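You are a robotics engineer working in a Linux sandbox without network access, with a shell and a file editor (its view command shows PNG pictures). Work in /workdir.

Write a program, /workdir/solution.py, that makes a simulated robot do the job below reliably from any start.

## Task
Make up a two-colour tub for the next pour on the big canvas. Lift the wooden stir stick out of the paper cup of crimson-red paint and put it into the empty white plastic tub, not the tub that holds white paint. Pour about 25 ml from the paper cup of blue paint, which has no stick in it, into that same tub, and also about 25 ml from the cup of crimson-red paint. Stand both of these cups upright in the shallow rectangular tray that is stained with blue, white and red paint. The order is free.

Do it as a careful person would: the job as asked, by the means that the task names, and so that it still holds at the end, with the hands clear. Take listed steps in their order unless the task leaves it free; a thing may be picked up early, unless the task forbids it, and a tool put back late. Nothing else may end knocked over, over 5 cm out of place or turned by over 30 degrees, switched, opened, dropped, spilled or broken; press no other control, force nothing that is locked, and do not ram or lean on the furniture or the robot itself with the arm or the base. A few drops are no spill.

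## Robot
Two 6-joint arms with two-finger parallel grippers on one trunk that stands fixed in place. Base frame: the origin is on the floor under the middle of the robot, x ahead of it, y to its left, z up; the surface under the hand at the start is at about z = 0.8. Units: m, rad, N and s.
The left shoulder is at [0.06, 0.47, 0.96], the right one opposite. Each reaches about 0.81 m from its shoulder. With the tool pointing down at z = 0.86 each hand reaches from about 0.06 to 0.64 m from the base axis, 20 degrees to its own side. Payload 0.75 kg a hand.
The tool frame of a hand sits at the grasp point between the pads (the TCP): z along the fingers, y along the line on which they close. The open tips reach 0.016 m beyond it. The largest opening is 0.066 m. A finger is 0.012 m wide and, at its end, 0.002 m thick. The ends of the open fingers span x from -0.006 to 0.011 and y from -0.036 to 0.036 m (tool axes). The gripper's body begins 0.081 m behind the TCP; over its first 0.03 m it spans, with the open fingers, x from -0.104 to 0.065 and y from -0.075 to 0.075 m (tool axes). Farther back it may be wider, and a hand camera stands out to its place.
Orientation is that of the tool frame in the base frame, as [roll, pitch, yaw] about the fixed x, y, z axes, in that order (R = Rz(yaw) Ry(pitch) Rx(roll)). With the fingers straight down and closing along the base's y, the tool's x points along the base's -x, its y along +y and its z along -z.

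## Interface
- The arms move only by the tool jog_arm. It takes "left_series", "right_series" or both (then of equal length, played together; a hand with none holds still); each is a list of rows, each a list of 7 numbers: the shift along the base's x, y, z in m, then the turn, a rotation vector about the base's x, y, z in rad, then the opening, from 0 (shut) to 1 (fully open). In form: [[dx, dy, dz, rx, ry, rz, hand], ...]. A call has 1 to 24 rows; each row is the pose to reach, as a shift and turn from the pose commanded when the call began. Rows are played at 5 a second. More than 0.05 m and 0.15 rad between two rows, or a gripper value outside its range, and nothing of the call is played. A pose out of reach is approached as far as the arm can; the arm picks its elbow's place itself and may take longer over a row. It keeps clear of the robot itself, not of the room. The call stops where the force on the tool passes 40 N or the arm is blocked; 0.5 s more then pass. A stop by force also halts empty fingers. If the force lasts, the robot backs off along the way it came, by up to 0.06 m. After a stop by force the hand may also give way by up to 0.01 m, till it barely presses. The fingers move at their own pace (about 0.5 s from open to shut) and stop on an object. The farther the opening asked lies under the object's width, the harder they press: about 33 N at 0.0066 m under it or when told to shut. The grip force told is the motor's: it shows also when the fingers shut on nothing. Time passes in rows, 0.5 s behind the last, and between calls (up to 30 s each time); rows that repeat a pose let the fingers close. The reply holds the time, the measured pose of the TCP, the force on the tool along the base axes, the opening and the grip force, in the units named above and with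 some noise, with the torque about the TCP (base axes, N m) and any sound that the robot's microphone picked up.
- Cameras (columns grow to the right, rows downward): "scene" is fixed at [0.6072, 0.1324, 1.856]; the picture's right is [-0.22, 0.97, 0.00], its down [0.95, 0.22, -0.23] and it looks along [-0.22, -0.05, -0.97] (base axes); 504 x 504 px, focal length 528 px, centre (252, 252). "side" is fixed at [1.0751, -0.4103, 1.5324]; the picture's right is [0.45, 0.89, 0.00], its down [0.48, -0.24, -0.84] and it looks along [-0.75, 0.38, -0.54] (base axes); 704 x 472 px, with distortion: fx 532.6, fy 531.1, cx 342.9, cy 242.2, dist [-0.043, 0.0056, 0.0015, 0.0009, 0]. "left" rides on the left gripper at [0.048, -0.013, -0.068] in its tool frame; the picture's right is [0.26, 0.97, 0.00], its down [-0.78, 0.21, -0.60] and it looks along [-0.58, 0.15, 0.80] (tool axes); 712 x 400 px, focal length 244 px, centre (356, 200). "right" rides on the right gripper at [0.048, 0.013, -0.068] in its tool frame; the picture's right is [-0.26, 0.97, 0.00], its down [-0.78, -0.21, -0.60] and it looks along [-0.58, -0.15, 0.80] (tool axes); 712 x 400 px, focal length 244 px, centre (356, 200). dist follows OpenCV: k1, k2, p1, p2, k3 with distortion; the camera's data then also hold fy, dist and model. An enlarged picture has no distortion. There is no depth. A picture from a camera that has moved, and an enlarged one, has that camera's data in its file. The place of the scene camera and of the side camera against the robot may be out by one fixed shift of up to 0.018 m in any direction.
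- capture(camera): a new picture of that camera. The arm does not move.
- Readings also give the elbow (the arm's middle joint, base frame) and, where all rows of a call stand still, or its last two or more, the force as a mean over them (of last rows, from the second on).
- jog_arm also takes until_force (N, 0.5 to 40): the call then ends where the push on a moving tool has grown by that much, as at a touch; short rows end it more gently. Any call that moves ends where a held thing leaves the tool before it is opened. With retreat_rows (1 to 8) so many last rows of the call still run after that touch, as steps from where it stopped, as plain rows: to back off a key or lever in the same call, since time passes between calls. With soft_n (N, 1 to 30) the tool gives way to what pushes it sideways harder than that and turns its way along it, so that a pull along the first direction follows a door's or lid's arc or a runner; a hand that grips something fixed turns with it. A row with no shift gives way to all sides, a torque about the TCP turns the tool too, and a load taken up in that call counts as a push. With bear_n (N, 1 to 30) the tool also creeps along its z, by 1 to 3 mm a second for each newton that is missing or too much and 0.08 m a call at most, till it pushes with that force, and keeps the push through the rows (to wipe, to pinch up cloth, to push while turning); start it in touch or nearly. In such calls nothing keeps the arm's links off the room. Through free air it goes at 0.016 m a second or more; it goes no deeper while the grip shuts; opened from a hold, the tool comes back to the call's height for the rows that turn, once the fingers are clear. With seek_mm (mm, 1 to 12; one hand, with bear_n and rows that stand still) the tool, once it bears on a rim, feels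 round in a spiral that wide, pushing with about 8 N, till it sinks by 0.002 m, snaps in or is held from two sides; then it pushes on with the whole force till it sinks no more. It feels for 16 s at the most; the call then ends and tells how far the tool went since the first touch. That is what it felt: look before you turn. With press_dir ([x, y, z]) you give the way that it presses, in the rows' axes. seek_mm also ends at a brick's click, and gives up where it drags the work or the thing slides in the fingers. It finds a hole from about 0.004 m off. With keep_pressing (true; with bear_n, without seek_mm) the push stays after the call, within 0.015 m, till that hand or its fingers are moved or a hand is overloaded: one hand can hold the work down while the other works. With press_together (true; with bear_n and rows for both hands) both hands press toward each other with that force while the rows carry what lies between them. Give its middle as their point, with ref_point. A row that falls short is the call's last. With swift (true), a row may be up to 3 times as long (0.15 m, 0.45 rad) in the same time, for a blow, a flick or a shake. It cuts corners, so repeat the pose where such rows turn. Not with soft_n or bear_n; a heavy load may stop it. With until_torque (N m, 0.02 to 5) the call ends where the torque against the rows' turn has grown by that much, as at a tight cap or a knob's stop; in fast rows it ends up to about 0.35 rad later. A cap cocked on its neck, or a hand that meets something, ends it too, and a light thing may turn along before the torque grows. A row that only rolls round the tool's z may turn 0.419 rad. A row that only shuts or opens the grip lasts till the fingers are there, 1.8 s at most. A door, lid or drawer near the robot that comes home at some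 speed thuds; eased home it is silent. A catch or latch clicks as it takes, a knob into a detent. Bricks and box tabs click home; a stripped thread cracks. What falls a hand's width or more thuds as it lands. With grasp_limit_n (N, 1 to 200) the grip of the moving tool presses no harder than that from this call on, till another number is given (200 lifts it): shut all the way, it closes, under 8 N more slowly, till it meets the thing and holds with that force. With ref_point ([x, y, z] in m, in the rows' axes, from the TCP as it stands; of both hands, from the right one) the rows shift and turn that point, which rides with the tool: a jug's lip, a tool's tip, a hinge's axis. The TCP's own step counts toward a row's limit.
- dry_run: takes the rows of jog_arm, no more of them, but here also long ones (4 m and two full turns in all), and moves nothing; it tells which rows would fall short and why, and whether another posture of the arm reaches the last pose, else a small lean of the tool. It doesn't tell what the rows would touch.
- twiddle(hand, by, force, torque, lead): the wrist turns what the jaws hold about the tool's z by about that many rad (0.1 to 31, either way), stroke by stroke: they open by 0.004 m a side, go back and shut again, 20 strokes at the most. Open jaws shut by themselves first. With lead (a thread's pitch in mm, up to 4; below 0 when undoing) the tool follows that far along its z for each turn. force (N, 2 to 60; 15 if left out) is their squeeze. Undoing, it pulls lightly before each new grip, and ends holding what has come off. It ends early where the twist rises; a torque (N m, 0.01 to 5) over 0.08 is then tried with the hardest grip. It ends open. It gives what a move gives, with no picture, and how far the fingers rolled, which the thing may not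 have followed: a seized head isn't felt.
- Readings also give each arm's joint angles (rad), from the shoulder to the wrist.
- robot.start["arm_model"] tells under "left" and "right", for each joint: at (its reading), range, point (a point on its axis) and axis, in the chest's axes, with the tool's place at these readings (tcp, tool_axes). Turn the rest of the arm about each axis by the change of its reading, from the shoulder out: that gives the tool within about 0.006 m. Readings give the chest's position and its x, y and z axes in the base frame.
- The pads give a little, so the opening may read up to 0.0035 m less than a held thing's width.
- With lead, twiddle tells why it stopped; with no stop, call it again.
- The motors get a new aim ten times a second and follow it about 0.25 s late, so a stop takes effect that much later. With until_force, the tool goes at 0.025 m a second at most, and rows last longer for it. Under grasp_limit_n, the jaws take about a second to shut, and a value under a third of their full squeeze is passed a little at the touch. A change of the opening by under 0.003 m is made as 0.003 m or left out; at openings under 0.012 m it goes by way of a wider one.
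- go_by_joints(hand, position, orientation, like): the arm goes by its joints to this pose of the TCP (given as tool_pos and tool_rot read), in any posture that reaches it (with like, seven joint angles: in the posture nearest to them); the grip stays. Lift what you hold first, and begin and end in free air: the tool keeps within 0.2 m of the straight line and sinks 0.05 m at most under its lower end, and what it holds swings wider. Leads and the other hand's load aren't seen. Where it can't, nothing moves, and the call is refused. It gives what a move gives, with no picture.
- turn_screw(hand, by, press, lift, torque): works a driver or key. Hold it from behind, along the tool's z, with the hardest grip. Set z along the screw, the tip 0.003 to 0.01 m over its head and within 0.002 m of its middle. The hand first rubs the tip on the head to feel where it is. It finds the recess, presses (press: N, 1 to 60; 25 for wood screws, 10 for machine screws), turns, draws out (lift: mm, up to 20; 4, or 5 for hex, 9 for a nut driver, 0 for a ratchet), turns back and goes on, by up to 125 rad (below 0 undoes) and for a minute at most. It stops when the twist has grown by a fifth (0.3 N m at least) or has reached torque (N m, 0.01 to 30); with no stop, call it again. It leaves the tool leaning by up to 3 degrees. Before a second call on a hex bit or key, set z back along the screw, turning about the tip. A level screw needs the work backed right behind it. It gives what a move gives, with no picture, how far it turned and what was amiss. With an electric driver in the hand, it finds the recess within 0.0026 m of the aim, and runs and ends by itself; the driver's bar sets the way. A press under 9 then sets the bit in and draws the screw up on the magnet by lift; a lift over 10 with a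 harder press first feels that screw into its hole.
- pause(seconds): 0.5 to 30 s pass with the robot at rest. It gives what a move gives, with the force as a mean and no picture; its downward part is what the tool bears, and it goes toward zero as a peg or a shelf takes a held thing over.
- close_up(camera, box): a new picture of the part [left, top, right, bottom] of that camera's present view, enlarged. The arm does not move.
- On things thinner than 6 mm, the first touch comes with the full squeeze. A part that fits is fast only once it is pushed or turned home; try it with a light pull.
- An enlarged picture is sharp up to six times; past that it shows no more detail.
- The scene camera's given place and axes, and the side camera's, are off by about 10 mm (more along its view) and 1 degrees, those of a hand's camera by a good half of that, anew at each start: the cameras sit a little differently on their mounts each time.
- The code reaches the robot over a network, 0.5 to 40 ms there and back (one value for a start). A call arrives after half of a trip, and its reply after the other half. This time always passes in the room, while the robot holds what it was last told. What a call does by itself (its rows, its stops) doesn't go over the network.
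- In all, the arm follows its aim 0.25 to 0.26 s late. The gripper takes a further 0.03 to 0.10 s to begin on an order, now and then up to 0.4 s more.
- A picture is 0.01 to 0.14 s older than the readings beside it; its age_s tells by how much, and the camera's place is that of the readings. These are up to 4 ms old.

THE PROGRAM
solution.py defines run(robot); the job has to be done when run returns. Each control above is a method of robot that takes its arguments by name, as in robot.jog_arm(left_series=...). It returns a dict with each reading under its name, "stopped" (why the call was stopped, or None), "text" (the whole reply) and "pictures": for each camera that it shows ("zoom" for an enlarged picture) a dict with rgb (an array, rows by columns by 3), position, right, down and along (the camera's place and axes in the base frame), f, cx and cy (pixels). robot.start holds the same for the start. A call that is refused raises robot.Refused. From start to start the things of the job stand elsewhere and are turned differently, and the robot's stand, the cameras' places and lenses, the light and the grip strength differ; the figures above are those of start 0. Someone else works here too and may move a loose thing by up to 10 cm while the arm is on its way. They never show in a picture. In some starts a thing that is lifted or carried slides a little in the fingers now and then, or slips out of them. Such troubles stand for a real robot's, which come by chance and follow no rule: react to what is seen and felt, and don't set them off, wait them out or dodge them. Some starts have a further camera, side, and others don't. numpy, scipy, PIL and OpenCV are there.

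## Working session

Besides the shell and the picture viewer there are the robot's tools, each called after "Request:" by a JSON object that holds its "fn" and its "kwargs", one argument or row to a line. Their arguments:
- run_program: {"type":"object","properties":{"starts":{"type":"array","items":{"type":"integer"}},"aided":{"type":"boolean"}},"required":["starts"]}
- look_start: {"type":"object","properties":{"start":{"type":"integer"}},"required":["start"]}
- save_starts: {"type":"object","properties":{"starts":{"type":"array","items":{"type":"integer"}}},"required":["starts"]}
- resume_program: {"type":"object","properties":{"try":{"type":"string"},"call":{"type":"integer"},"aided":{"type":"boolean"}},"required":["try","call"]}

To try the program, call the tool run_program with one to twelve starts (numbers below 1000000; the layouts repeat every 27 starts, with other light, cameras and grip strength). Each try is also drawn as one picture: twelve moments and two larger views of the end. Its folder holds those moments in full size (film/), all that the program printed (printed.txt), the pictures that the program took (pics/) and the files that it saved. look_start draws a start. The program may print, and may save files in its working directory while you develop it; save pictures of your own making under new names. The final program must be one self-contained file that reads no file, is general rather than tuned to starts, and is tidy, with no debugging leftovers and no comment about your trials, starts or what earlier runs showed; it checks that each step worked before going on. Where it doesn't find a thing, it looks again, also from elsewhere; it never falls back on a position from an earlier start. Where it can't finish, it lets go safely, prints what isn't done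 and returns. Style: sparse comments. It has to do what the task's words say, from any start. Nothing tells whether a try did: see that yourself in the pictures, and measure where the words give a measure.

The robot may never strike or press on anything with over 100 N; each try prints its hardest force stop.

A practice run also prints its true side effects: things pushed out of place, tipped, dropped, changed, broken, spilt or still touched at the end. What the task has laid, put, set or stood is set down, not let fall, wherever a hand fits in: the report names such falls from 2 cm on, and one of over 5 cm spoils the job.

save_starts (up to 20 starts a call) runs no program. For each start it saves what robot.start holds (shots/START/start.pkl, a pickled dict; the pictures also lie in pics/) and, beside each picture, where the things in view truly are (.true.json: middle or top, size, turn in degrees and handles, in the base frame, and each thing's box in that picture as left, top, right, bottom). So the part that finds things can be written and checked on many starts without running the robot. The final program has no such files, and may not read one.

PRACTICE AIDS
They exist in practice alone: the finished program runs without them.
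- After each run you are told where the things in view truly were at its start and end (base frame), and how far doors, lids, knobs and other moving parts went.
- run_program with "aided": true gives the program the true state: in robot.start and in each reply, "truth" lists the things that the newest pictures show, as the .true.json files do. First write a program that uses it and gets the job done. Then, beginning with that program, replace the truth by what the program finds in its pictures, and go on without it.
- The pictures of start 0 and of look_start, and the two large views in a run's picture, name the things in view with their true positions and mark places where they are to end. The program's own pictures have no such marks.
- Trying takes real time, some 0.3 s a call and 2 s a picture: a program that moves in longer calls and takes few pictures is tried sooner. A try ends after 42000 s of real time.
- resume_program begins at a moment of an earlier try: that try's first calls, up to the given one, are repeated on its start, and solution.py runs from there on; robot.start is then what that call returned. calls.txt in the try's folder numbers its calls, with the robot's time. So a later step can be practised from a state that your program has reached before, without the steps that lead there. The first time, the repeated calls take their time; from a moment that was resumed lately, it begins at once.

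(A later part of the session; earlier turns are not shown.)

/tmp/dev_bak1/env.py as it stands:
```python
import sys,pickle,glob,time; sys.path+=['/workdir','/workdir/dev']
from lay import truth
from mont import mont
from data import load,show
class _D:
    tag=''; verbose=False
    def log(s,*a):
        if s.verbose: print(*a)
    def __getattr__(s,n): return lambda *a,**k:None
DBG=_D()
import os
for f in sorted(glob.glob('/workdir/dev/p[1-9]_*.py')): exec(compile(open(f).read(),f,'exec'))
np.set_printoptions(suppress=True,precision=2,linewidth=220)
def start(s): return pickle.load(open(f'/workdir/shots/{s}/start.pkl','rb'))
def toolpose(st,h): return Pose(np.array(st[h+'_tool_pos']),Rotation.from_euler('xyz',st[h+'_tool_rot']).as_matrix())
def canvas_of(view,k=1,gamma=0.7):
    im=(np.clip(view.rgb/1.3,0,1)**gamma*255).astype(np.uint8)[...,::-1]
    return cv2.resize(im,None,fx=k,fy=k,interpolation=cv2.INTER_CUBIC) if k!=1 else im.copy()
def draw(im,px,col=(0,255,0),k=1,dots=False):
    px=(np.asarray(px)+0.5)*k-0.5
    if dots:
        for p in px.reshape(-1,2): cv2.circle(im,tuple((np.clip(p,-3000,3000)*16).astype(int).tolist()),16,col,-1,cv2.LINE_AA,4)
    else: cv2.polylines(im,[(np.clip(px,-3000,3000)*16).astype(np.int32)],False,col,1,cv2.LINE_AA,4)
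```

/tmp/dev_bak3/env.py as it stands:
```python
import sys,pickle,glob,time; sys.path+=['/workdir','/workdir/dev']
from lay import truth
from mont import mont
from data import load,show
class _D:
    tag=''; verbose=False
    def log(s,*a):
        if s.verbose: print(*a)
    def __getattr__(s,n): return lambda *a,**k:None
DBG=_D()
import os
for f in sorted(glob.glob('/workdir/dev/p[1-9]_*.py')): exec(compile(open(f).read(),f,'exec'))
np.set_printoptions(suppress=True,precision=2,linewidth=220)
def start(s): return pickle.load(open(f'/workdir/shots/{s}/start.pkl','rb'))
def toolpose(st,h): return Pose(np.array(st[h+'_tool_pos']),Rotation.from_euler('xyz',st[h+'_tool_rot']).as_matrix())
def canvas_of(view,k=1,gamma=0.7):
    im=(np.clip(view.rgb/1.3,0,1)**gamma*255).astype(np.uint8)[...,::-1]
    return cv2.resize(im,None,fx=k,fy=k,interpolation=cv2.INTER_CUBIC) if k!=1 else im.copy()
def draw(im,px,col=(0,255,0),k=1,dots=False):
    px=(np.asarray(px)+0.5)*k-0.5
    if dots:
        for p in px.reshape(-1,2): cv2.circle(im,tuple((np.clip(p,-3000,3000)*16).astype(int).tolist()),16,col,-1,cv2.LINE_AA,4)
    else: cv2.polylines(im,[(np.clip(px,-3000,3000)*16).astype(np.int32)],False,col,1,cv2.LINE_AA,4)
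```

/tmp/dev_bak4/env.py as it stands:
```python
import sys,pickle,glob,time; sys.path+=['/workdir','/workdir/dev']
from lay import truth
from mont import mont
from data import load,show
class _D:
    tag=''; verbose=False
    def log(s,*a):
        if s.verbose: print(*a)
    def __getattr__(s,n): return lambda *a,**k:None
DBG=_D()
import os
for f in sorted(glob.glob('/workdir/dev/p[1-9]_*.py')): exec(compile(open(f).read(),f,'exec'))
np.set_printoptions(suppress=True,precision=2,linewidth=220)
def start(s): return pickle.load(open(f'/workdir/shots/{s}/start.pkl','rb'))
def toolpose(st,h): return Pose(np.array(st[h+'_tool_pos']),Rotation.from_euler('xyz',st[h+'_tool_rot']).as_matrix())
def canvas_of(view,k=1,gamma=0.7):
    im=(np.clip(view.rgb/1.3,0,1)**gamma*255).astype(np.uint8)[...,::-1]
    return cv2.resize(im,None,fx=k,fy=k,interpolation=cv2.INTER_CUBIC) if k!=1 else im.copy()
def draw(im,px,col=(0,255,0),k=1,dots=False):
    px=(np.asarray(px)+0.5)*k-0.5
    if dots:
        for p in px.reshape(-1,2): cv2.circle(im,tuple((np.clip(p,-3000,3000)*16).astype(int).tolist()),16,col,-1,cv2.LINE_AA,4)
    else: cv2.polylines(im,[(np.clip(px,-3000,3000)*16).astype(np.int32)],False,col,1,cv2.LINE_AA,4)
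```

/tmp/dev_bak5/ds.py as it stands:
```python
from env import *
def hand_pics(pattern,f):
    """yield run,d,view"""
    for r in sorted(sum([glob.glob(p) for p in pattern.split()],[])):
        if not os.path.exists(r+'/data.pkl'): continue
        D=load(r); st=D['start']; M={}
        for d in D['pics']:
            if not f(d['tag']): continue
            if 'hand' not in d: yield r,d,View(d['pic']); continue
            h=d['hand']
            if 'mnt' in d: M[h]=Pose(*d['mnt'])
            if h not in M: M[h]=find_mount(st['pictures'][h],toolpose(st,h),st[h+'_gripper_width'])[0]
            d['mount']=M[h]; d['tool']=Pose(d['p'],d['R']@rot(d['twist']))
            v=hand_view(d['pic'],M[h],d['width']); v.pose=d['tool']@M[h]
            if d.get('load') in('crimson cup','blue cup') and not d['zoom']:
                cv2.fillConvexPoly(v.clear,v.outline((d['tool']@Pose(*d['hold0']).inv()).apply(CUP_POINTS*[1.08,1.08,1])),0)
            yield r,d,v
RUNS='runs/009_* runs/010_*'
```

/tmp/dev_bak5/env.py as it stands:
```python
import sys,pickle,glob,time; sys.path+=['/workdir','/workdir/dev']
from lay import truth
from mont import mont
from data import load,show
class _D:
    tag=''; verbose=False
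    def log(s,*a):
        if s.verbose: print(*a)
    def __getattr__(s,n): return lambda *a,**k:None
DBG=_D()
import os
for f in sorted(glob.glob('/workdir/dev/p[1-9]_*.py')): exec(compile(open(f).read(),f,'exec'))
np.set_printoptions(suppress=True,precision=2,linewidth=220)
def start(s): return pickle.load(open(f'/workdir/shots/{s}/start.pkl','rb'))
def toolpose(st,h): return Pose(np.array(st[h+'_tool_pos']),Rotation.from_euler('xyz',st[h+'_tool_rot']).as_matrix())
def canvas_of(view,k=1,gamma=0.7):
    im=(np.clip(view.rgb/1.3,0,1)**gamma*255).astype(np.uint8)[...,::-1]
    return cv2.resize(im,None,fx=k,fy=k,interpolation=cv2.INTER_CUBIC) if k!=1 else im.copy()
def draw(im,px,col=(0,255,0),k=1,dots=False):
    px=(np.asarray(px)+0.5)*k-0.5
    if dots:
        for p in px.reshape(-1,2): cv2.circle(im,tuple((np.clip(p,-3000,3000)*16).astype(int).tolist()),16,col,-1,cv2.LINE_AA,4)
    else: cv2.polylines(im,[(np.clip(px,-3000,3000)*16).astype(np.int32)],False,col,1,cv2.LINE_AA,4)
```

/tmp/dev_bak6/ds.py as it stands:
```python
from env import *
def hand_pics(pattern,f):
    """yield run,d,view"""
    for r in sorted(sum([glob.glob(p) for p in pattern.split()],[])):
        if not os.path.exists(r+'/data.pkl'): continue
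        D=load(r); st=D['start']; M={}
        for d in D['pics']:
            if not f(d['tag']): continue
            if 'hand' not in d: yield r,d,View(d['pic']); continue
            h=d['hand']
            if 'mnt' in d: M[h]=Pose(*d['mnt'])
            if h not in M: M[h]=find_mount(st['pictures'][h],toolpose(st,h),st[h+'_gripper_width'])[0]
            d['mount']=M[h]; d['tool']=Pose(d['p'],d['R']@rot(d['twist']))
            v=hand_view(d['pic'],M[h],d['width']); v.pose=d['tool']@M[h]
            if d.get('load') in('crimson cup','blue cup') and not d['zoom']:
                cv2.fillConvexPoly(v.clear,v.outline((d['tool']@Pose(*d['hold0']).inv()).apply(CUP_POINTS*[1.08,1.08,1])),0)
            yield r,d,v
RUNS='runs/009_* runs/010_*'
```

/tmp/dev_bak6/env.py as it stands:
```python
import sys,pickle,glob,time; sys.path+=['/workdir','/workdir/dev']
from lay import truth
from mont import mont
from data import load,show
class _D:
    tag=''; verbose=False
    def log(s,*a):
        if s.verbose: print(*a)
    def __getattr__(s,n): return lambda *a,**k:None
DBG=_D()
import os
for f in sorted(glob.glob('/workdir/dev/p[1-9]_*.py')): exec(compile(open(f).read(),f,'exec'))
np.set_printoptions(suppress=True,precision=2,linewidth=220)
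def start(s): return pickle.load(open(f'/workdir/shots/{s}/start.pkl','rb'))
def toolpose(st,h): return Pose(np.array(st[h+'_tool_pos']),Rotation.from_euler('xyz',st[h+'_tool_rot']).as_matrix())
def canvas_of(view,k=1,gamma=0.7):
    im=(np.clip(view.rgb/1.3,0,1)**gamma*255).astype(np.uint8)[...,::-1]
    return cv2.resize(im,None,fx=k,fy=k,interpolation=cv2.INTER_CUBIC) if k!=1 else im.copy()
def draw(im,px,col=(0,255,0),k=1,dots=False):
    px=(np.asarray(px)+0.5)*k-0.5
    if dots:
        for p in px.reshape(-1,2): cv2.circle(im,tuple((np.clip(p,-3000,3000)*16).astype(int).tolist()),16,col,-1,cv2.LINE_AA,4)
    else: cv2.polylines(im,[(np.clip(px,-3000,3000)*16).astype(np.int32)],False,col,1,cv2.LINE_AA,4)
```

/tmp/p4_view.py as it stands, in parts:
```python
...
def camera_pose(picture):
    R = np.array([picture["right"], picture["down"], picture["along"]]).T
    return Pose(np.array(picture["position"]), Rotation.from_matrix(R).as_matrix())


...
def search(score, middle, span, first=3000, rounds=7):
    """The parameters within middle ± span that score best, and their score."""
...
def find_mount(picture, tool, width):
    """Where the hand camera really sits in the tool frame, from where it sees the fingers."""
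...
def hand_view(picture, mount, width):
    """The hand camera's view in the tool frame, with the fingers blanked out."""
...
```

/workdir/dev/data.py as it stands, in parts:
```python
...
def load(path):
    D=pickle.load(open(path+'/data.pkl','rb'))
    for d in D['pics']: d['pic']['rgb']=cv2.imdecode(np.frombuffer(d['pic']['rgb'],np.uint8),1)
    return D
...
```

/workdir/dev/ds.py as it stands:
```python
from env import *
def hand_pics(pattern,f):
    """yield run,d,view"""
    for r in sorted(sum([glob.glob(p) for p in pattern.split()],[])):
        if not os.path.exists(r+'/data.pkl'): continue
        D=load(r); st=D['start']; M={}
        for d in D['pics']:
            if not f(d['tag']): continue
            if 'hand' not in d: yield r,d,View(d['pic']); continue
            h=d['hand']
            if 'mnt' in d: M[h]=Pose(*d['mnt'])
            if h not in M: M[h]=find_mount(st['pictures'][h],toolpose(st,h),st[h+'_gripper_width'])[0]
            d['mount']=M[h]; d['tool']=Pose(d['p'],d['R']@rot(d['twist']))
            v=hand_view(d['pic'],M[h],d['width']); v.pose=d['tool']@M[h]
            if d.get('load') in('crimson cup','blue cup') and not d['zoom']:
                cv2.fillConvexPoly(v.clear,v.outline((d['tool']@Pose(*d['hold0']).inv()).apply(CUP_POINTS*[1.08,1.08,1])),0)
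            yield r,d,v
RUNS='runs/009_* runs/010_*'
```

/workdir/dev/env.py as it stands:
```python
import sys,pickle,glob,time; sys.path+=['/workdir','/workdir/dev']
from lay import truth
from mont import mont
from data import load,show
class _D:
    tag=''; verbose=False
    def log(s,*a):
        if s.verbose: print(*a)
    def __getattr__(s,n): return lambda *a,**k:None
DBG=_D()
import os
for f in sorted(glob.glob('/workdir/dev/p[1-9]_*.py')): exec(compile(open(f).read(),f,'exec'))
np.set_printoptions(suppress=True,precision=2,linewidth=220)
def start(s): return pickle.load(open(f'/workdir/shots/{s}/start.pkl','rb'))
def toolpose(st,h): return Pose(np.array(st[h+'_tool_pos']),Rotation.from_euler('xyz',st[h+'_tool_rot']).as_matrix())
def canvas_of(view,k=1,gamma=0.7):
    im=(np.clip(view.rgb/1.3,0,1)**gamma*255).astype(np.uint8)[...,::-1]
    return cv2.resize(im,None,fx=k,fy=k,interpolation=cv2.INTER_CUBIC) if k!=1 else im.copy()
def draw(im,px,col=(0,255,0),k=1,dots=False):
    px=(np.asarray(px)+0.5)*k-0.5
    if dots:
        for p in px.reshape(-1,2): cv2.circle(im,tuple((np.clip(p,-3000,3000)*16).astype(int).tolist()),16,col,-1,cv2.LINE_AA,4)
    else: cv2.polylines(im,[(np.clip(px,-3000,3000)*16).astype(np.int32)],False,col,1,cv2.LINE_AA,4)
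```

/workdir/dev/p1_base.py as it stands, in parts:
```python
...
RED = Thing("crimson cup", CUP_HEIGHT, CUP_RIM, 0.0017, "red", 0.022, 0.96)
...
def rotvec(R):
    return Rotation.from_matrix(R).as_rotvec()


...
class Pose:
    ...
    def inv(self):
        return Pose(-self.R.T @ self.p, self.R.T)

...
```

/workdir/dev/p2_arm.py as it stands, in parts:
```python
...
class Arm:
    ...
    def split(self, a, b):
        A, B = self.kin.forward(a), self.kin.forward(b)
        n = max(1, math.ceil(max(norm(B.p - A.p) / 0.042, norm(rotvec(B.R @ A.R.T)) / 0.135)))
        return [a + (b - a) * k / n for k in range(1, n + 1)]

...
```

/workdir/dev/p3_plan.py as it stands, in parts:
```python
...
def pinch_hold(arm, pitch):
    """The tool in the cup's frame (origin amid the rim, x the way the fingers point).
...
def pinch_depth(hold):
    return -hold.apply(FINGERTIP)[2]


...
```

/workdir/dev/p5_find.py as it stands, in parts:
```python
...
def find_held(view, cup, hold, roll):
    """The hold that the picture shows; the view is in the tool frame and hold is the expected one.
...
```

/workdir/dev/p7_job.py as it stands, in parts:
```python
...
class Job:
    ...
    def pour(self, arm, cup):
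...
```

View /tmp/m.png

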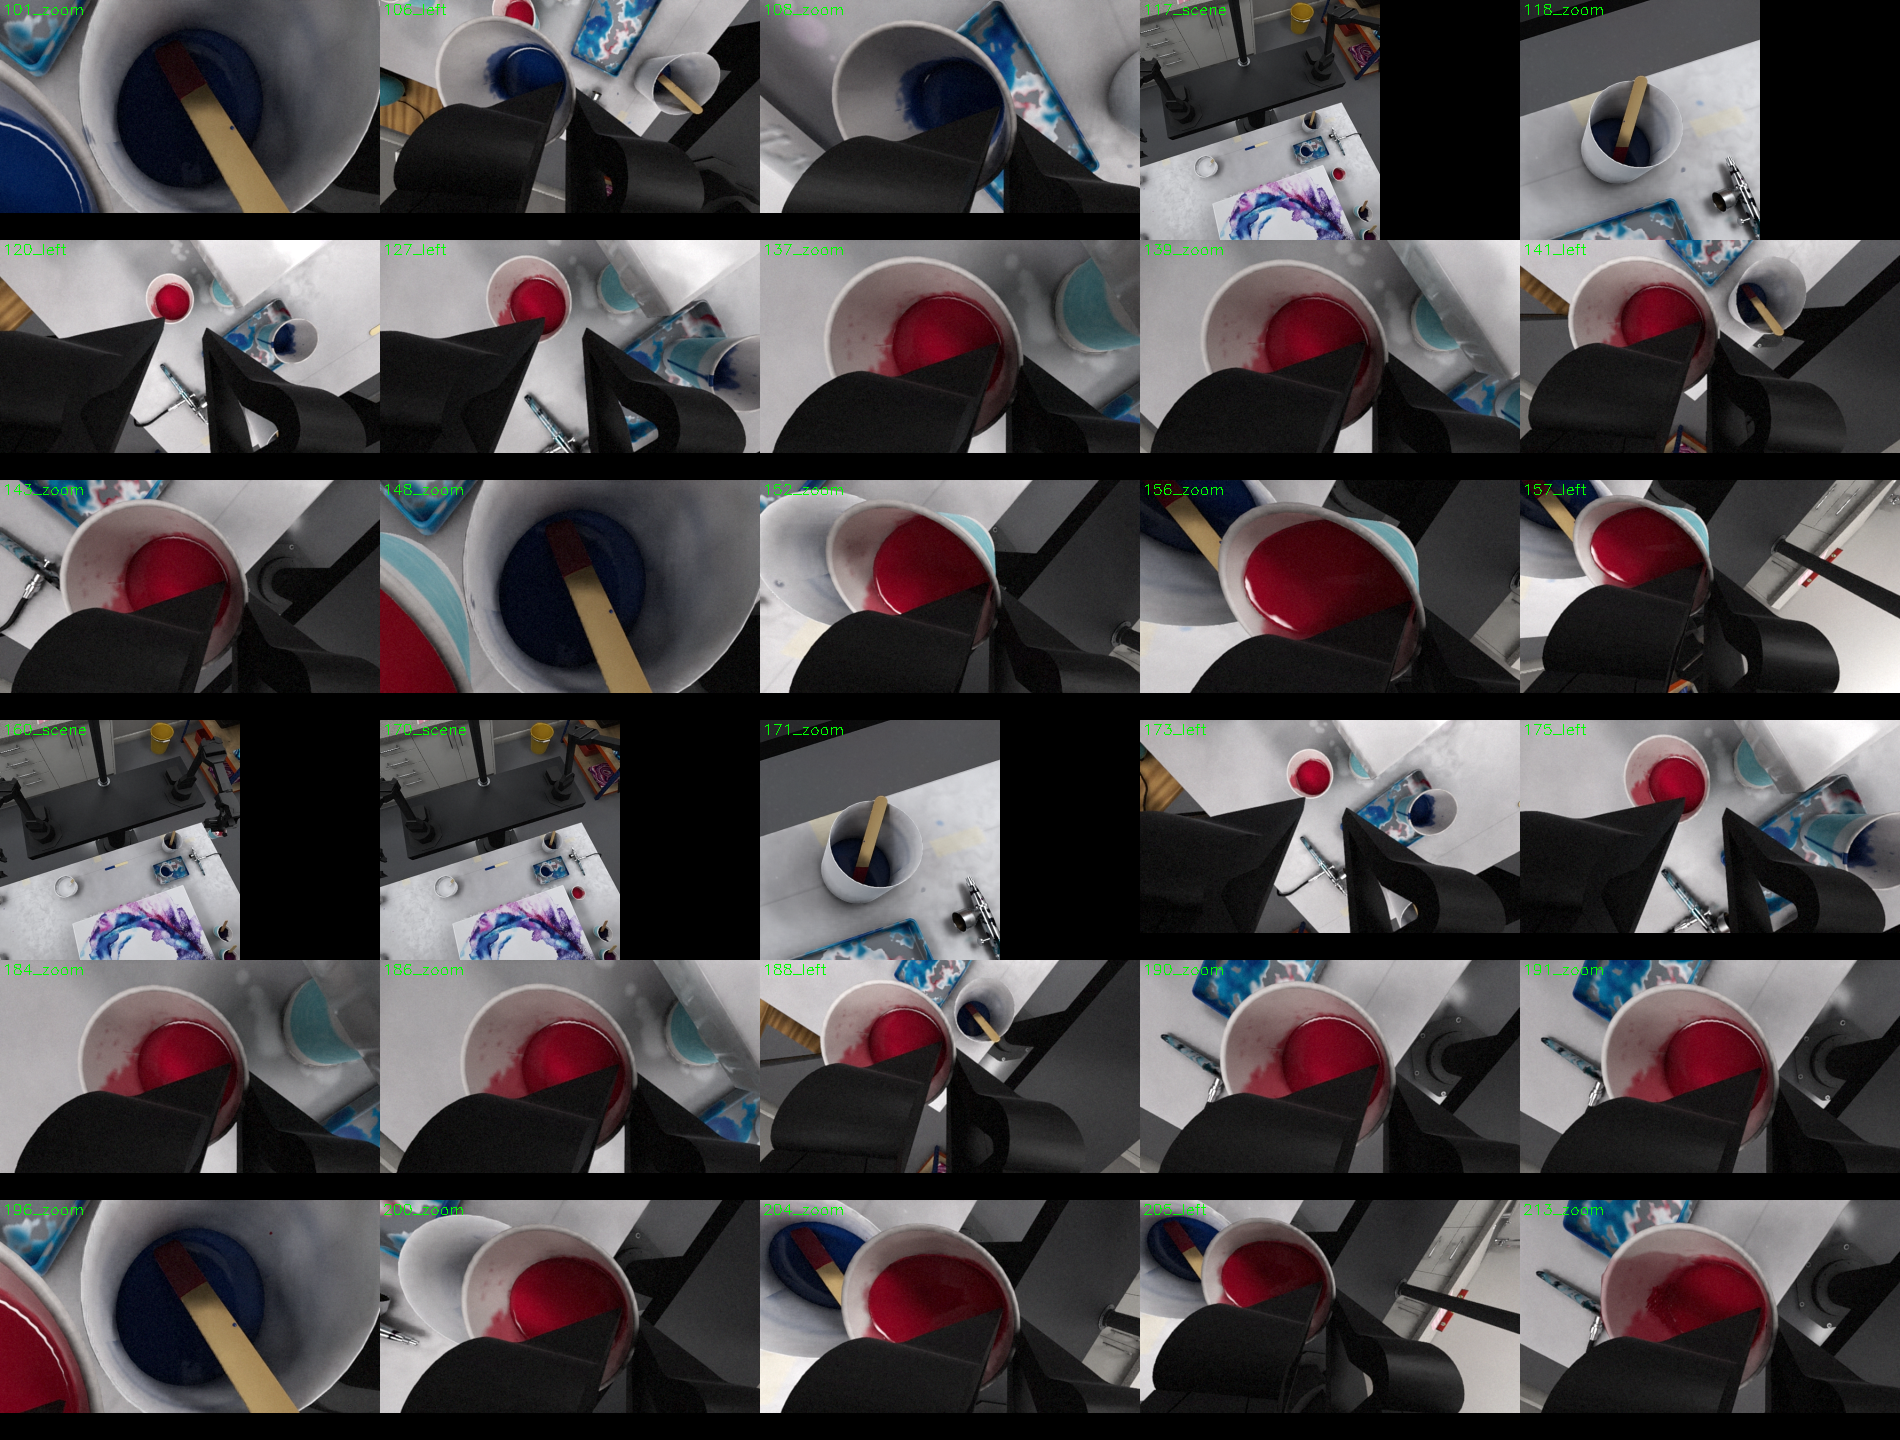

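```bash
cd /workdir && ls runs/038_start313/film; cat runs/038_start313/printed.txt; python - <<'E'
import sys; sys.path.insert(0,'dev')
from env import *
import json
def pic(f):
    j=json.load(open(f[:-4]+'.json')); j['rgb']=cv2.imread(f)[...,::-1].copy(); return j
class A: side=1
st=start(313); tp=toolpose(st,'left'); nominal=tp.inv()@camera_pose(st['pictures']['left'])
mount,q=find_mount(st['pictures']['left'],tp,st['left_gripper_width'])
hold=pinch_hold(A,math.radians(69))
for n in (137,139,143,152,156,184,186,190,191,200,204,213):
    p=pic('runs/038_start313/pics/%03d_zoom.png'%n); v=hand_view(p,mount,0.004)
    if n==184: hold=pinch_hold(A,math.radians(72))
    h,s=find_held(v,RED,hold,0.22 if n in(137,184) else .002)
    tool=camera_pose(p)@nominal.inv(); cup=tool@h.inv()
    print(n,round(s,2),(h.p-hold.p)*1e3,np.degrees(rotvec(hold.R@h.R.T)),'depth',round(pinch_depth(h)*1e3),'tool',tool.p.round(3),'pitch',np.degrees(np.arcsin(-tool.R[2,2])).round(),'cup',cup.p.round(3),'tilt',np.degrees(np.arccos(cup.R[2,2])).round()); hold=h
for n in (148,196):
    p=pic('runs/038_start313/pics/%03d_zoom.png'%n); tool=camera_pose(p)@nominal.inv(); print(n,tool.p.round(3))
E
```

```text
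00_0s.png
01_28s.png
02_47s.png
03_79s.png
04_104s.png
05_137s.png
06_177s.png
07_223s.png
08_284s.png
09_341s.png
10_402s.png
11_460s.png
blue cup: 24.4 ml poured
the tub is out of reach
the left arm was stopped: stopped in row 4 (left hand): the force on the tool passed its limit at 40 N (the readings are from after the stop); the commanded pose is now the measured one
the left arm cannot follow this path
crimson cup: 26.7 ml poured
Done.
137 0.92 [-0.1   2.72 -0.79] [ 5.69  0.81 -0.  ] depth 32 tool [0.67 0.26 0.86] pitch 65.0 cup [0.69 0.27 0.88] tilt 8.0
139 0.99 [ 0.11 -0.06  0.09] [ 0.04  0.53 -0.  ] depth 31 tool [0.67 0.26 0.9 ] pitch 65.0 cup [0.69 0.27 0.92] tilt 8.0
143 0.98 [-0.24  0.   -0.31] [-0.07 -1.71 -0.  ] depth 32 tool [0.31 0.21 1.  ] pitch 70.0 cup [0.34 0.22 1.01] tilt 2.0
152 0.79 [-3.04 -2.93  9.37] [ -0.15 -22.18  -0.  ] depth 24 tool [0.31 0.21 1.01] pitch 64.0 cup [0.34 0.22 1.01] tilt 28.0
156 0.93 [-0.9  -0.15  0.35] [ 0.05 -1.27 -0.  ] depth 24 tool [0.32 0.22 1.02] pitch 53.0 cup [0.34 0.22 1.01] tilt 39.0
184 0.93 [0.26 1.53 3.95] [ 2.73  5.25 -0.  ] depth 26 tool [0.66 0.26 0.87] pitch 67.0 cup [0.69 0.27 0.88] tilt 6.0
186 0.99 [ 0.08  0.24 -0.37] [-0.1  -0.78  0.  ] depth 27 tool [0.66 0.26 0.9 ] pitch 67.0 cup [0.69 0.27 0.91] tilt 5.0
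190 0.96 [-0.89 -0.37  0.43] [-0.08 -4.01  0.  ] depth 27 tool [0.3  0.22 1.  ] pitch 68.0 cup [0.33 0.23 1.02] tilt 4.0
191 0.98 [-0.04  0.11 -0.15] [-0.13 -0.26  0.  ] depth 27 tool [0.3  0.22 1.  ] pitch 68.0 cup [0.33 0.23 1.02] tilt 4.0
200 0.97 [-0.27  0.08  0.14] [-0.05 -0.4   0.  ] depth 27 tool [0.31 0.22 1.01] pitch 68.0 cup [0.34 0.23 1.01] tilt 20.0
204 0.98 [ 0.09 -0.05 -0.42] [0.02 1.12 0.  ] depth 27 tool [0.31 0.22 1.02] pitch 54.0 cup [0.34 0.23 1.01] tilt 37.0
213 0.96 [ 0.01 -0.17  0.28] [-0.03 -1.38  0.  ] depth 27 tool [0.31 0.22 1.  ] pitch 72.0 cup [0.34 0.23 1.01] tilt 3.0
148 [0.38 0.33 1.  ]
196 [0.39 0.32 1.  ]
```

View /workdir/runs/038_start313/film.png

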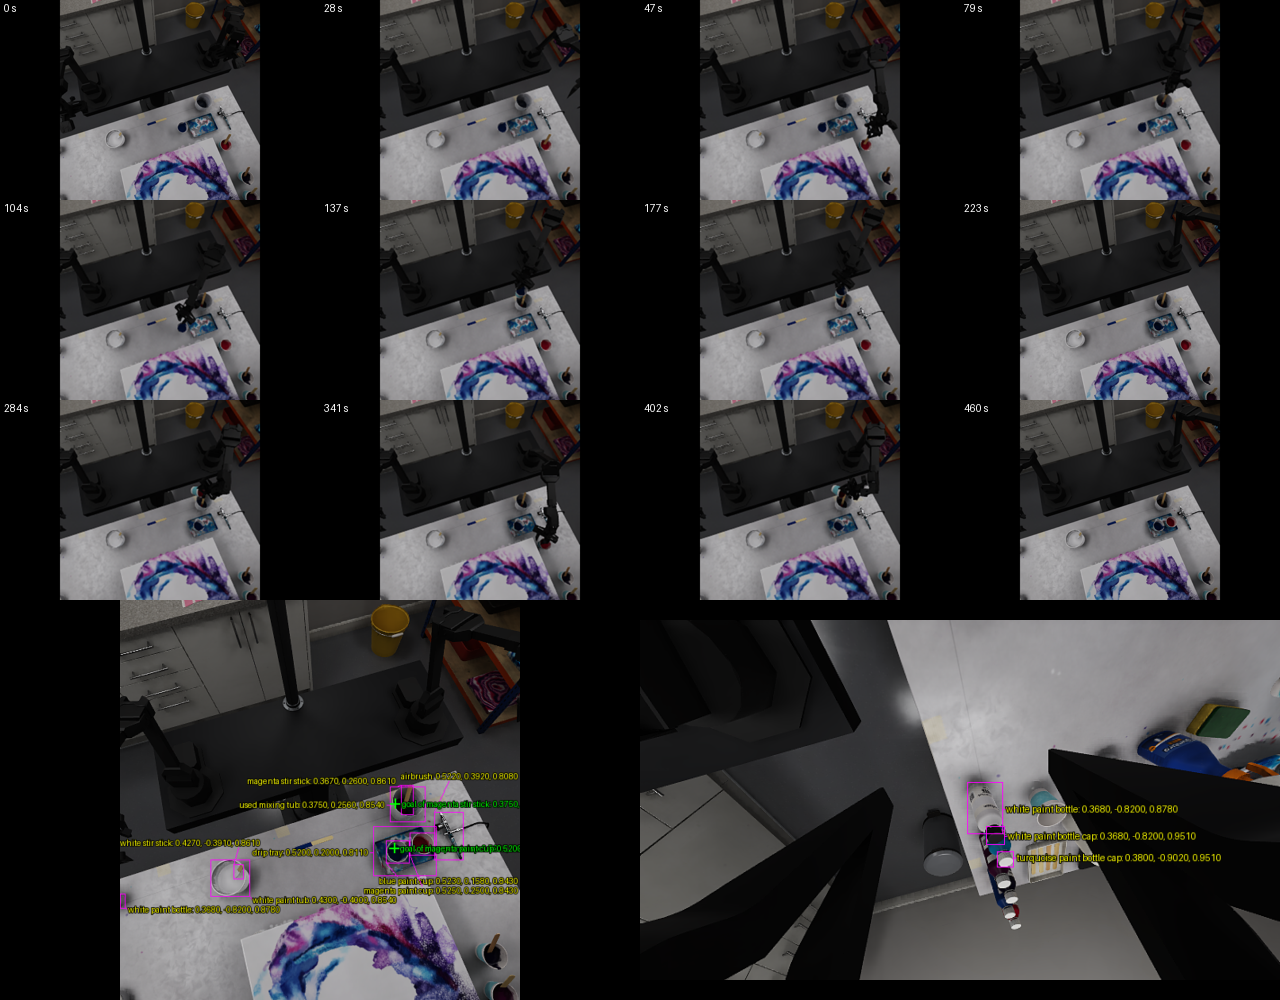

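```bash
cd /workdir && OMP_NUM_THREADS=1 python dev/t_series.py 'runs/035_*'; for r in runs/037_start293 runs/037_start288 runs/037_start236 runs/037_start227; do echo $r; grep -h "poured\|drain \|paint \[\|hold pour" $r/log.txt | cut -c1-150 | tail -17; done
```

```text
270 | 70.8°x1 g22.3(0.84)
270 | 56.5°x1 g19.4(0.84) | 57.8°x1 g19.7(0.83) 
273 | 64.3°x1 g24.8(0.93)
273 | 57.6°x1 g9.4(0.89) | 60.3°x2 g10.3(0.89) | 63.3°x2 g9.7(0.90) | 65.7°x3 g9.0(0.91) | 68.5°x1 g48.8(0.93) 
274 | 64.0°x1 g17.4(0.84) | 66.3°x1 g17.8(0.84) | 68.4°x1 g29.0(0.85)
274 | 62.6°x1 g25.2(0.81) 
276 | 67.4°x1 g26.9(0.76)
276 | 58.2°x1 g18.3(0.78) 
279 | 68.6°x1 g22.0(0.86)
279 | 64.1°x1 g26.9(0.89) 
282 | 67.9°x1 g23.9(0.87)
282 | 56.2°x1 g28.9(0.92) 
283 | 66.0°x1 g23.8(0.90)
283 | 56.0°x3 g15.4(0.92) | 57.5°x1 g25.7(0.93) 
288 | 66.0°x1 g17.0(0.81) | 67.8°x1 g17.4(0.77) | 70.2°x1 g29.3(0.76)
288 | 60.5°x1 g16.6(0.87) | 61.6°x1 g23.2(0.89) 
290 | 66.0°x1 g26.9(0.85)
290 | 58.0°x1 g22.2(0.89) | 59.7°x1 g23.7(0.90) 
293 | 64.5°x1 g15.3(0.81) | 67.5°x1 g36.8(0.89)
293 | 56.7°x1 g19.4(0.88) 
295 | 61.5°x1 g27.8(0.81)
295 | 61.1°x3 g5.0(0.73) | 63.8°x3 g5.7(0.78) | 66.9°x1 g4.8(0.72) | 69.8°x1 g30.0(0.76) 
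296 | 63.5°x1 g27.0(0.90)
296 | 60.5°x1 g28.5(0.92)
runs/037_start293
 273.7 paint [ 45.583  44.986 -87.831  60.279] 46.591 0.458
 340.4 hold pour crimson cup w 0.005 sure 0.937 dp [-0.2 -0.3  0.1] dr [ 0.1  0.3 -0. ] ([0.318, 0.14, 0.974], 1)
 352.0 poured crimson cup 0.0
 357.0 hold pour crimson cup w 0.005 sure 0.966 dp [ 0.1  0.6 -0.3] dr [-0.1 -1.1 -0. ] ([0.309, 0.135, 0.98], 20)
 357.0 paint [ 21.772  21.575 -84.855  44.513] 99.143 0.662
 362.6 hold pour crimson cup w 0.005 sure 0.951 dp [-0.   0.1 -0.9] dr [-0.1 -0.9  0. ] ([0.304, 0.134, 0.979], 35)
 362.6 paint [ 37.065  36.974 -88.219  46.123] 94.32 0.652
 367.0 drain [ 54.856  54.769 -89.868] ([0.301, 0.136, 0.973], 53)
 397.2 hold pour crimson cup w 0.004 sure 0.913 dp [-1.6 -1.1  3. ] dr [-0.1 -4.3  0. ] ([0.318, 0.138, 0.966], 3)
 407.0 poured crimson cup 12.493
 413.8 drain [ 57.526  57.484 -89.643] ([0.3, 0.136, 0.975], 58)
 444.5 hold pour crimson cup w 0.004 sure 0.939 dp [-0.4 -0.2  0.4] dr [-0.2 -0.5 -0. ] ([0.317, 0.141, 0.971], 1)
 454.3 poured crimson cup 30.911
 461.1 hold pour crimson cup w 0.004 sure 0.951 dp [-0.2  0.1 -0.4] dr [-0.  -0.1 -0. ] ([0.304, 0.135, 0.98], 40)
 461.1 paint [ 40.337  39.937 -86.31   55.862] 61.337 0.402
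 466.2 hold pour crimson cup w 0.004 sure 0.965 dp [-0.   0.1 -0.2] dr [-0.  -0.1  0. ] ([0.301, 0.135, 0.978], 49)
 466.2 paint [ 48.414  48.434 -87.459  56.5  ] 59.129 0.431
runs/037_start288
 324.6 poured blue cup 26.053
 332.4 hold pour blue cup w 0.004 sure 0.978 dp [ 0.1 -0.2  0.6] dr [ 0.1  2.3 -0. ] ([0.295, 0.143, 0.97], 47)
 332.4 paint [ 52.75   51.869 -89.915  65.689] 30.561 0.217
 407.4 hold pour crimson cup w 0.006 sure 0.977 dp [ 0.1  0.2 -0.7] dr [-0.1 -1.7  0. ] ([0.312, 0.145, 0.976], 3)
 417.3 poured crimson cup 0.0
 422.4 hold pour crimson cup w 0.006 sure 0.971 dp [-0.1  0.3 -0.2] dr [-0.1 -0.1  0. ] ([0.304, 0.144, 0.977], 18)
 422.4 paint [ 21.772  21.597 -90.545  51.205] 77.787 0.352
 428.8 hold pour crimson cup w 0.006 sure 0.96 dp [-0.1 -0.2 -0.7] dr [ 0.   0.9 -0. ] ([0.297, 0.143, 0.973], 40)
 428.8 paint [ 43.756  43.336 -93.695  52.384] 73.633 0.434
 433.4 drain [ 60.903  60.72  -89.718] ([0.293, 0.144, 0.968], 57)
 464.4 hold pour crimson cup w 0.006 sure 0.955 dp [-0.2  0.1 -0.1] dr [-0.1 -2.8 -0. ] ([0.311, 0.147, 0.973], 4)
 477.2 poured crimson cup 16.505
 484.6 drain [ 62.923  63.177 -89.479] ([0.294, 0.145, 0.965], 59)
 515.9 hold pour crimson cup w 0.006 sure 0.961 dp [-0.5 -0.4  0.4] dr [-0.1  1.1  0. ] ([0.311, 0.148, 0.97], 4)
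 525.7 poured crimson cup 23.006
 533.0 hold pour crimson cup w 0.006 sure 0.959 dp [-0.   0.1 -0.6] dr [0.1 0.3 0. ] ([0.299, 0.142, 0.97], 41)
 533.0 paint [ 45.734  44.868 -93.155  59.596] 48.78 0.328
runs/037_start236
 331.0 poured blue cup 22.112
 338.6 hold pour blue cup w 0.005 sure 0.908 dp [-0.3 -0.  -0.2] dr [ 0.1  0.3 -0. ] ([0.305, 0.305, 0.976], 45)
 338.6 paint [ 48.543  47.656 -90.871  62.782] 38.87 0.333
 403.2 hold pour crimson cup w 0.006 sure 0.974 dp [ 0.   0.5 -1. ] dr [-0.2 -1.6  0. ] ([0.314, 0.313, 0.972], 1)
 412.9 poured crimson cup 0.0
 417.9 hold pour crimson cup w 0.006 sure 0.977 dp [-0.4  0.6 -1.2] dr [-0.1 -2.7 -0. ] ([0.312, 0.308, 0.982], 21)
 417.9 paint [ 21.772  21.471 -80.823  47.508] 90.02 0.559
 424.2 hold pour crimson cup w 0.006 sure 0.955 dp [-0.2 -0.4  0.6] dr [-0.1  1.8  0. ] ([0.303, 0.306, 0.977], 39)
 424.2 paint [ 40.06   39.873 -90.282  48.03 ] 88.363 0.655
 428.5 drain [ 56.542  56.299 -89.973] ([0.301, 0.306, 0.973], 55)
 458.9 hold pour crimson cup w 0.006 sure 0.94 dp [ 0.2  0.1 -0.6] dr [ 0.1 -0.6 -0. ] ([0.314, 0.314, 0.972], 1)
 468.6 poured crimson cup 13.295
 476.6 drain [ 59.097  59.521 -89.893] ([0.301, 0.305, 0.972], 58)
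 507.2 hold pour crimson cup w 0.005 sure 0.934 dp [-0.2  0.1 -0.4] dr [-0.1 -0.4  0. ] ([0.314, 0.314, 0.972], 2)
 517.2 poured crimson cup 22.927
 524.3 hold pour crimson cup w 0.005 sure 0.942 dp [-0.5  0.   0.3] dr [ 0. -1. -0.] ([0.306, 0.306, 0.977], 40)
 524.3 paint [ 41.909  41.192 -87.218  54.855] 64.861 0.603
runs/037_start227
 259.2 hold pour blue cup w 0.003 sure 0.928 dp [-0.3  0.1  0.1] dr [ 0.  -0.8 -0. ] ([0.317, 0.252, 0.979], 49)
 259.2 paint [ 49.121  48.433 -88.758  66.44 ] 28.534 0.22
 264.6 hold pour blue cup w 0.003 sure 0.903 dp [-0.  -0.2  0.1] dr [ 0.   0.5 -0. ] ([0.315, 0.251, 0.978], 60)
 264.6 paint [ 58.991  59.34  -90.603  67.121] 26.741 0.191
 326.5 hold pour crimson cup w 0.006 sure 0.931 dp [ 0.1  0.4 -0.8] dr [-0.1 -0.9  0. ] ([0.298, 0.235, 0.976], 2)
 340.2 poured crimson cup 0.0
 345.2 hold pour crimson cup w 0.006 sure 0.969 dp [-0.1  0.1  0.1] dr [-0.   0.2 -0. ] ([0.294, 0.229, 0.979], 22)
 345.2 paint [ 21.772  21.09  -83.556  53.427] 69.921 0.36
 351.6 hold pour crimson cup w 0.006 sure 0.978 dp [-0.2 -0.2 -0.2] dr [0.1 0.3 0. ] ([0.287, 0.228, 0.982], 47)
 351.6 paint [ 45.978  45.773 -86.285  53.378] 70.094 0.48
 355.9 drain [ 62.012  61.919 -89.945] ([0.286, 0.228, 0.977], 63)
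 387.1 hold pour crimson cup w 0.005 sure 0.95 dp [-0.   0.3 -0.5] dr [-0.2 -1.4 -0. ] ([0.298, 0.236, 0.973], 1)
 399.8 poured crimson cup 25.508
 407.1 hold pour crimson cup w 0.005 sure 0.978 dp [-0.1 -0.2  0. ] dr [ 0.1  1.3 -0. ] ([0.286, 0.228, 0.979], 45)
 407.1 paint [ 44.823  44.389 -92.762  61.913] 41.492 0.325
 412.3 hold pour crimson cup w 0.005 sure 0.975 dp [ 0.1 -0.  -0.1] dr [ 0.1  0.4 -0. ] ([0.286, 0.227, 0.98], 55)
 412.3 paint [ 54.465  54.093 -86.438  62.028] 41.143 0.299
```

```bash
cd /workdir && cat > dev/a.py <<'E'
import glob,re,numpy as np
num=lambda s:[float(x) for x in re.findall(r'-?\d+\.?\d*(?:e-?\d+)?',s)]
for r in sorted(glob.glob('runs/02[5-9]_*/log.txt')+glob.glob('runs/03[0-7]_*/log.txt')):
    o='';nd=0
    for l in open(r):
        w=l.split()
        if len(w)<2: continue
        if w[1]=='hold' and w[2]=='shut':
            if nd>1: print(r[5:-8],o)
            o='';nd=0
        m=re.search(r'hold pour.* w ([\d.]+) sure [\d.]+ dp \[(.*?)\] dr \[(.*?)\] (.*)',l)
        if m:
            dp,dr=num(m.group(2)),num(m.group(3)); tt=num(m.group(4))
            if nd: o+=' (w%s dz%.1f tw%.1f)'%(m.group(1)[-1],dp[2],dr[1])
            else: o=' w%s'%m.group(1)[-1]
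        if w[1]=='drain' and '([' in l:
            a=num(l.split('drain')[1]); nd+=1; o+=' D%.1f e%.1f'%(a[1],a[-1]-a[1])
        if w[1]=='poured' and nd: o+=' g%.1f'%float(w[-1])
    if nd>1: print(r[5:-8],o)
E
python dev/a.py
```

```text
025_start1  w5 D63.4 e-3.4 (w4 dz0.7 tw-4.4) D64.5 e-3.5 (w4 dz0.8 tw0.2) D65.4 e-3.4 (w4 dz-0.4 tw-1.4)
025_start17  w5 D58.2 e-0.2 (w5 dz-1.8 tw-0.7) D60.1 e-2.1 (w4 dz-1.1 tw-3.2) D61.6 e-3.6 (w4 dz0.2 tw-0.5) (w3 dz4.1 tw-3.5) (w3 dz-0.1 tw0.2) D56.7 e0.3 (w3 dz-0.8 tw-0.6)
025_start18  w5 D65.8 e-7.8 (w5 dz-3.2 tw7.1) (w4 dz2.9 tw-5.0) (w4 dz0.1 tw-1.8) D62.6 e-7.6 (w4 dz-1.5 tw3.2)
025_start19  w6 D53.9 e0.1 (w6 dz0.3 tw-0.7) D56.1 e-0.1 (w6 dz-0.9 tw2.4)
025_start21  w4 D61.3 e-2.3 (w4 dz-0.8 tw1.6) D63.0 e-3.0 (w4 dz-0.5 tw1.4)
026_start18  w4 D58.1 e0.9 (w3 dz-0.0 tw0.1) D60.8 e1.2 (w3 dz-0.4 tw-0.9)
026_start20  w5 D55.7 e-3.7 (w5 dz-0.5 tw4.0) D58.1 e-4.1 (w4 dz-0.2 tw-4.4) D58.6 e-4.6 (w3 dz1.2 tw-4.1)
027_start20  w3 D66.3 e0.7 (w3 dz0.2 tw0.9) g19.9 D68.2 e0.8 (w2 dz-0.7 tw-5.9) g21.8
027_start23  w5 D62.0 e-1.0 (w4 dz0.5 tw-5.7) g20.1 D64.0 e-1.0 (w3 dz1.2 tw-4.5) g27.8
027_start23  w5 D54.6 e-1.6 (w5 dz-0.5 tw-4.0) g11.3 D57.8 e-1.8 (w5 dz0.1 tw0.7) g22.0
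027_start24  w5 D65.1 e-0.1 (w5 dz-0.3 tw-0.4) g18.9 D66.7 e-0.7 (w4 dz0.0 tw-0.7) g26.1
027_start24  w3 D60.7 e-0.7 (w3 dz0.2 tw-2.2) g20.6 D62.1 e-1.1 (w3 dz-0.1 tw-0.1) g20.2 D63.6 e-1.6 (w2 dz0.7 tw-4.4) g22.3
037_start149  w5 D67.2 e-1.2 (w5 dz-0.0 tw-0.7) g19.1 D69.0 e-1.0 (w5 dz-0.2 tw-0.4) g20.6 (w5 dz0.2 tw1.4)
037_start227  w4 D63.6 e0.4 (w3 dz0.0 tw-0.0) g13.0 D66.4 e0.6 (w3 dz-0.1 tw0.1) g26.1 (w3 dz0.1 tw-0.8) (w3 dz0.1 tw0.5)
037_start235  w6 D62.9 e-2.9 (w5 dz-1.2 tw-2.9) g16.7 D64.9 e-2.9 (w5 dz0.0 tw-0.8) g23.2 (w5 dz0.6 tw2.1)
037_start236  w6 D56.3 e-1.3 (w6 dz-0.6 tw-0.6) g13.3 D59.5 e-1.5 (w5 dz-0.4 tw-0.4) g22.9 (w5 dz0.3 tw-1.0)
037_start288  w4 D66.6 e-4.6 (w4 dz-0.5 tw-1.1) g13.7 D69.7 e-4.7 (w4 dz-0.1 tw-0.6) g26.1 (w4 dz0.6 tw2.3)
037_start288  w6 D60.7 e-3.7 (w6 dz-0.1 tw-2.8) g16.5 D63.2 e-4.2 (w6 dz0.4 tw1.1) g23.0 (w6 dz-0.6 tw0.3)
037_start293  w5 D54.8 e-1.8 (w4 dz3.0 tw-4.3) g12.5 D57.5 e0.5 (w4 dz0.4 tw-0.5) g30.9 (w4 dz-0.4 tw-0.1) (w4 dz-0.2 tw-0.1)
```

```bash
cd /workdir && cat > dev/a.py <<'E'
import sys; sys.path.insert(0,'dev')
from env import *
import json
def pic(f):
    j=json.load(open(f[:-4]+'.json')); j['rgb']=cv2.imread(f)[...,::-1].copy(); return j
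class A: side=1
st=start(310); tp=toolpose(st,'left'); nominal=tp.inv()@camera_pose(st['pictures']['left'])
mount,q=find_mount(st['pictures']['left'],tp,st['left_gripper_width'])
hold=pinch_hold(A,math.radians(72))
for n in (198,200,204,205,216,219,229,244,253):
    p=pic('runs/038_start310/pics/%03d_zoom.png'%n); v=hand_view(p,mount,0.004)
    h,s=find_held(v,RED,hold,0.22 if n==198 else .002)
    h2,s2=find_held(v,RED,hold,0.22)
    tool=camera_pose(p)@nominal.inv(); cup=tool@h.inv()
    print(n,round(s,2),(h.p-hold.p)*1e3,np.degrees(rotvec(hold.R@h.R.T)),'depth',round(pinch_depth(h)*1e3,1),'| free',round(s2,2),(h2.p-hold.p)*1e3,np.degrees(rotvec(hold.R@h2.R.T))); hold=h
E
python dev/a.py
cat > dev/a.py <<'E'
import sys; sys.path.insert(0,'dev')
from ds import *
for run in ('runs/037_start293','runs/037_start236','runs/037_start288'):
  print(run)
  for r,d,v in hand_pics(run,lambda t:t.startswith('pour crim')):
    if not d['zoom'] or 'hold' not in d: continue
    v.pose=d['mount']; h0=Pose(*d['hold0']); h1=Pose(*d['hold'])
    h2,s2=find_held(v,RED,h0,0.22)
    print(round(d['t']),d['width'],(h1.p-h0.p)*1e3,np.degrees(rotvec(h0.R@h1.R.T)),'| free',round(s2,2),(h2.p-h0.p)*1e3,np.degrees(rotvec(h0.R@h2.R.T)))
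E
python dev/a.py
```

```text
198 0.95 [-1.79  2.09 -1.88] [ 3.19 -4.74 -0.  ] depth 33.2 | free 0.95 [-1.79  2.09 -1.88] [ 3.19 -4.74 -0.  ]
200 0.99 [ 0.08  0.03 -0.04] [-0.08  1.36 -0.  ] depth 33.1 | free 0.99 [-0.01 -0.51  1.42] [ 1.17  1.47 -0.  ]
204 0.95 [-1.37  0.46 -2.21] [-0.07 -1.05  0.  ] depth 35.5 | free 0.94 [-1.95 -0.53  1.88] [ 3.67 -3.05  0.  ]
205 0.92 [-0.03  0.09 -0.04] [ 0.14 -0.22  0.  ] depth 35.5 | free 0.94 [-0.71 -0.87  4.12] [ 3.98 -2.54 -0.  ]
216 0.98 [-0.34  0.15  0.45] [-0.06 -0.68  0.  ] depth 35.1 | free 0.98 [-0.61 -0.64  3.03] [ 2.37 -1.45 -0.  ]
219 0.9 [-0.16  0.08 -0.17] [-0.05 -0.31 -0.  ] depth 35.3 | free 0.9 [-0.42 -0.89  2.59] [ 2.48 -0.86 -0.  ]
229 0.87 [-0.61 -1.4   3.53] [-0.08 -3.47  0.  ] depth 32.1 | free 0.88 [-0.75 -1.93  5.5 ] [ 1.88 -4.31  0.  ]
244 0.96 [-0.1   0.18 -0.28] [-0.06 -0.52  0.  ] depth 32.5 | free 0.97 [-0.22 -0.33  1.49] [ 1.5  -1.06 -0.  ]
253 0.97 [ 0.13 -0.41  1.52] [-0.09 -2.33 -0.  ] depth 31.1 | free 0.98 [ 0.13 -0.72  2.53] [ 0.82 -2.51  0.  ]
runs/037_start293
340 0.0054 [-0.19 -0.31  0.08] [ 0.13  0.33 -0.  ] | free 0.94 [-0.19 -0.17  1.41] [ 1.89 -1.02 -0.  ]
357 0.0054 [ 0.07  0.58 -0.26] [-0.07 -1.1  -0.  ] | free 0.97 [-0.08  0.44  1.04] [ 1.27 -1.37 -0.  ]
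363 0.0054 [-0.05  0.08 -0.86] [-0.08 -0.92  0.  ] | free 0.95 [-0.49 -0.55  2.33] [ 2.91  0.26 -0.  ]
397 0.0038 [-1.64 -1.09  2.97] [-0.06 -4.27  0.  ] | free 0.91 [-1.63 -1.08  3.14] [ 0.15 -4.54 -0.  ]
444 0.0038 [-0.44 -0.18  0.37] [-0.16 -0.54 -0.  ] | free 0.94 [-0.42 -0.16  0.19] [-0.33 -0.5  -0.  ]
461 0.0035 [-0.16  0.11 -0.45] [-0.03 -0.13 -0.  ] | free 0.95 [-0.32 -0.16  1.21] [ 1.5   0.03 -0.  ]
466 0.0035 [-0.04  0.05 -0.2 ] [-0.04 -0.1   0.  ] | free 0.97 [-0.26 -0.34  1.69] [ 1.61  0.38 -0.  ]
runs/037_start236
403 0.0058 [ 0.03  0.51 -0.97] [-0.15 -1.61  0.  ] | free 0.98 [ 0.01  0.95 -2.53] [-1.62 -2.06  0.  ]
418 0.0058 [-0.42  0.6  -1.19] [-0.07 -2.67 -0.  ] | free 0.98 [-0.39  0.01  0.61] [ 1.47 -1.79  0.  ]
424 0.0058 [-0.21 -0.4   0.65] [-0.09  1.77  0.  ] | free 0.96 [-0.23 -0.8   2.1 ] [ 1.65  1.7  -0.  ]
459 0.0058 [ 0.17  0.1  -0.55] [ 0.12 -0.64 -0.  ] | free 0.94 [ 0.2   0.15 -0.75] [-0.07 -0.62  0.  ]
507 0.0054 [-0.2   0.08 -0.39] [-0.08 -0.42  0.  ] | free 0.93 [-0.22 -0.29  0.93] [ 1.16 -0.35 -0.  ]
524 0.0054 [-0.5   0.01  0.29] [ 0.01 -0.95 -0.  ] | free 0.94 [-0.57 -0.87  3.19] [ 2.82 -0.33 -0.  ]
runs/037_start288
407 0.006 [ 0.07  0.18 -0.73] [-0.08 -1.65  0.  ] | free 0.98 [-0.06 -0.    0.56] [ 1.33 -1.58 -0.  ]
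422 0.006 [-0.09  0.27 -0.23] [-0.09 -0.11  0.  ] | free 0.97 [-0.41 -0.09  1.81] [ 2.04  0.9  -0.  ]
429 0.006 [-0.1  -0.19 -0.67] [ 0.04  0.92 -0.  ] | free 0.96 [-0.69 -0.72  2.63] [ 3.55  3.14 -0.  ]
464 0.0058 [-0.22  0.1  -0.12] [-0.11 -2.79 -0.  ] | free 0.96 [-0.26  0.02  0.42] [ 0.5  -2.91 -0.  ]
516 0.0056 [-0.5  -0.39  0.39] [-0.1   1.05  0.  ] | free 0.97 [-0.62 -0.54  1.5 ] [1.17 0.86 0.  ]
533 0.0056 [-0.03  0.14 -0.58] [0.12 0.3  0.  ] | free 0.96 [-0.26 -0.09  1.06] [ 1.93  0.13 -0.  ]
```

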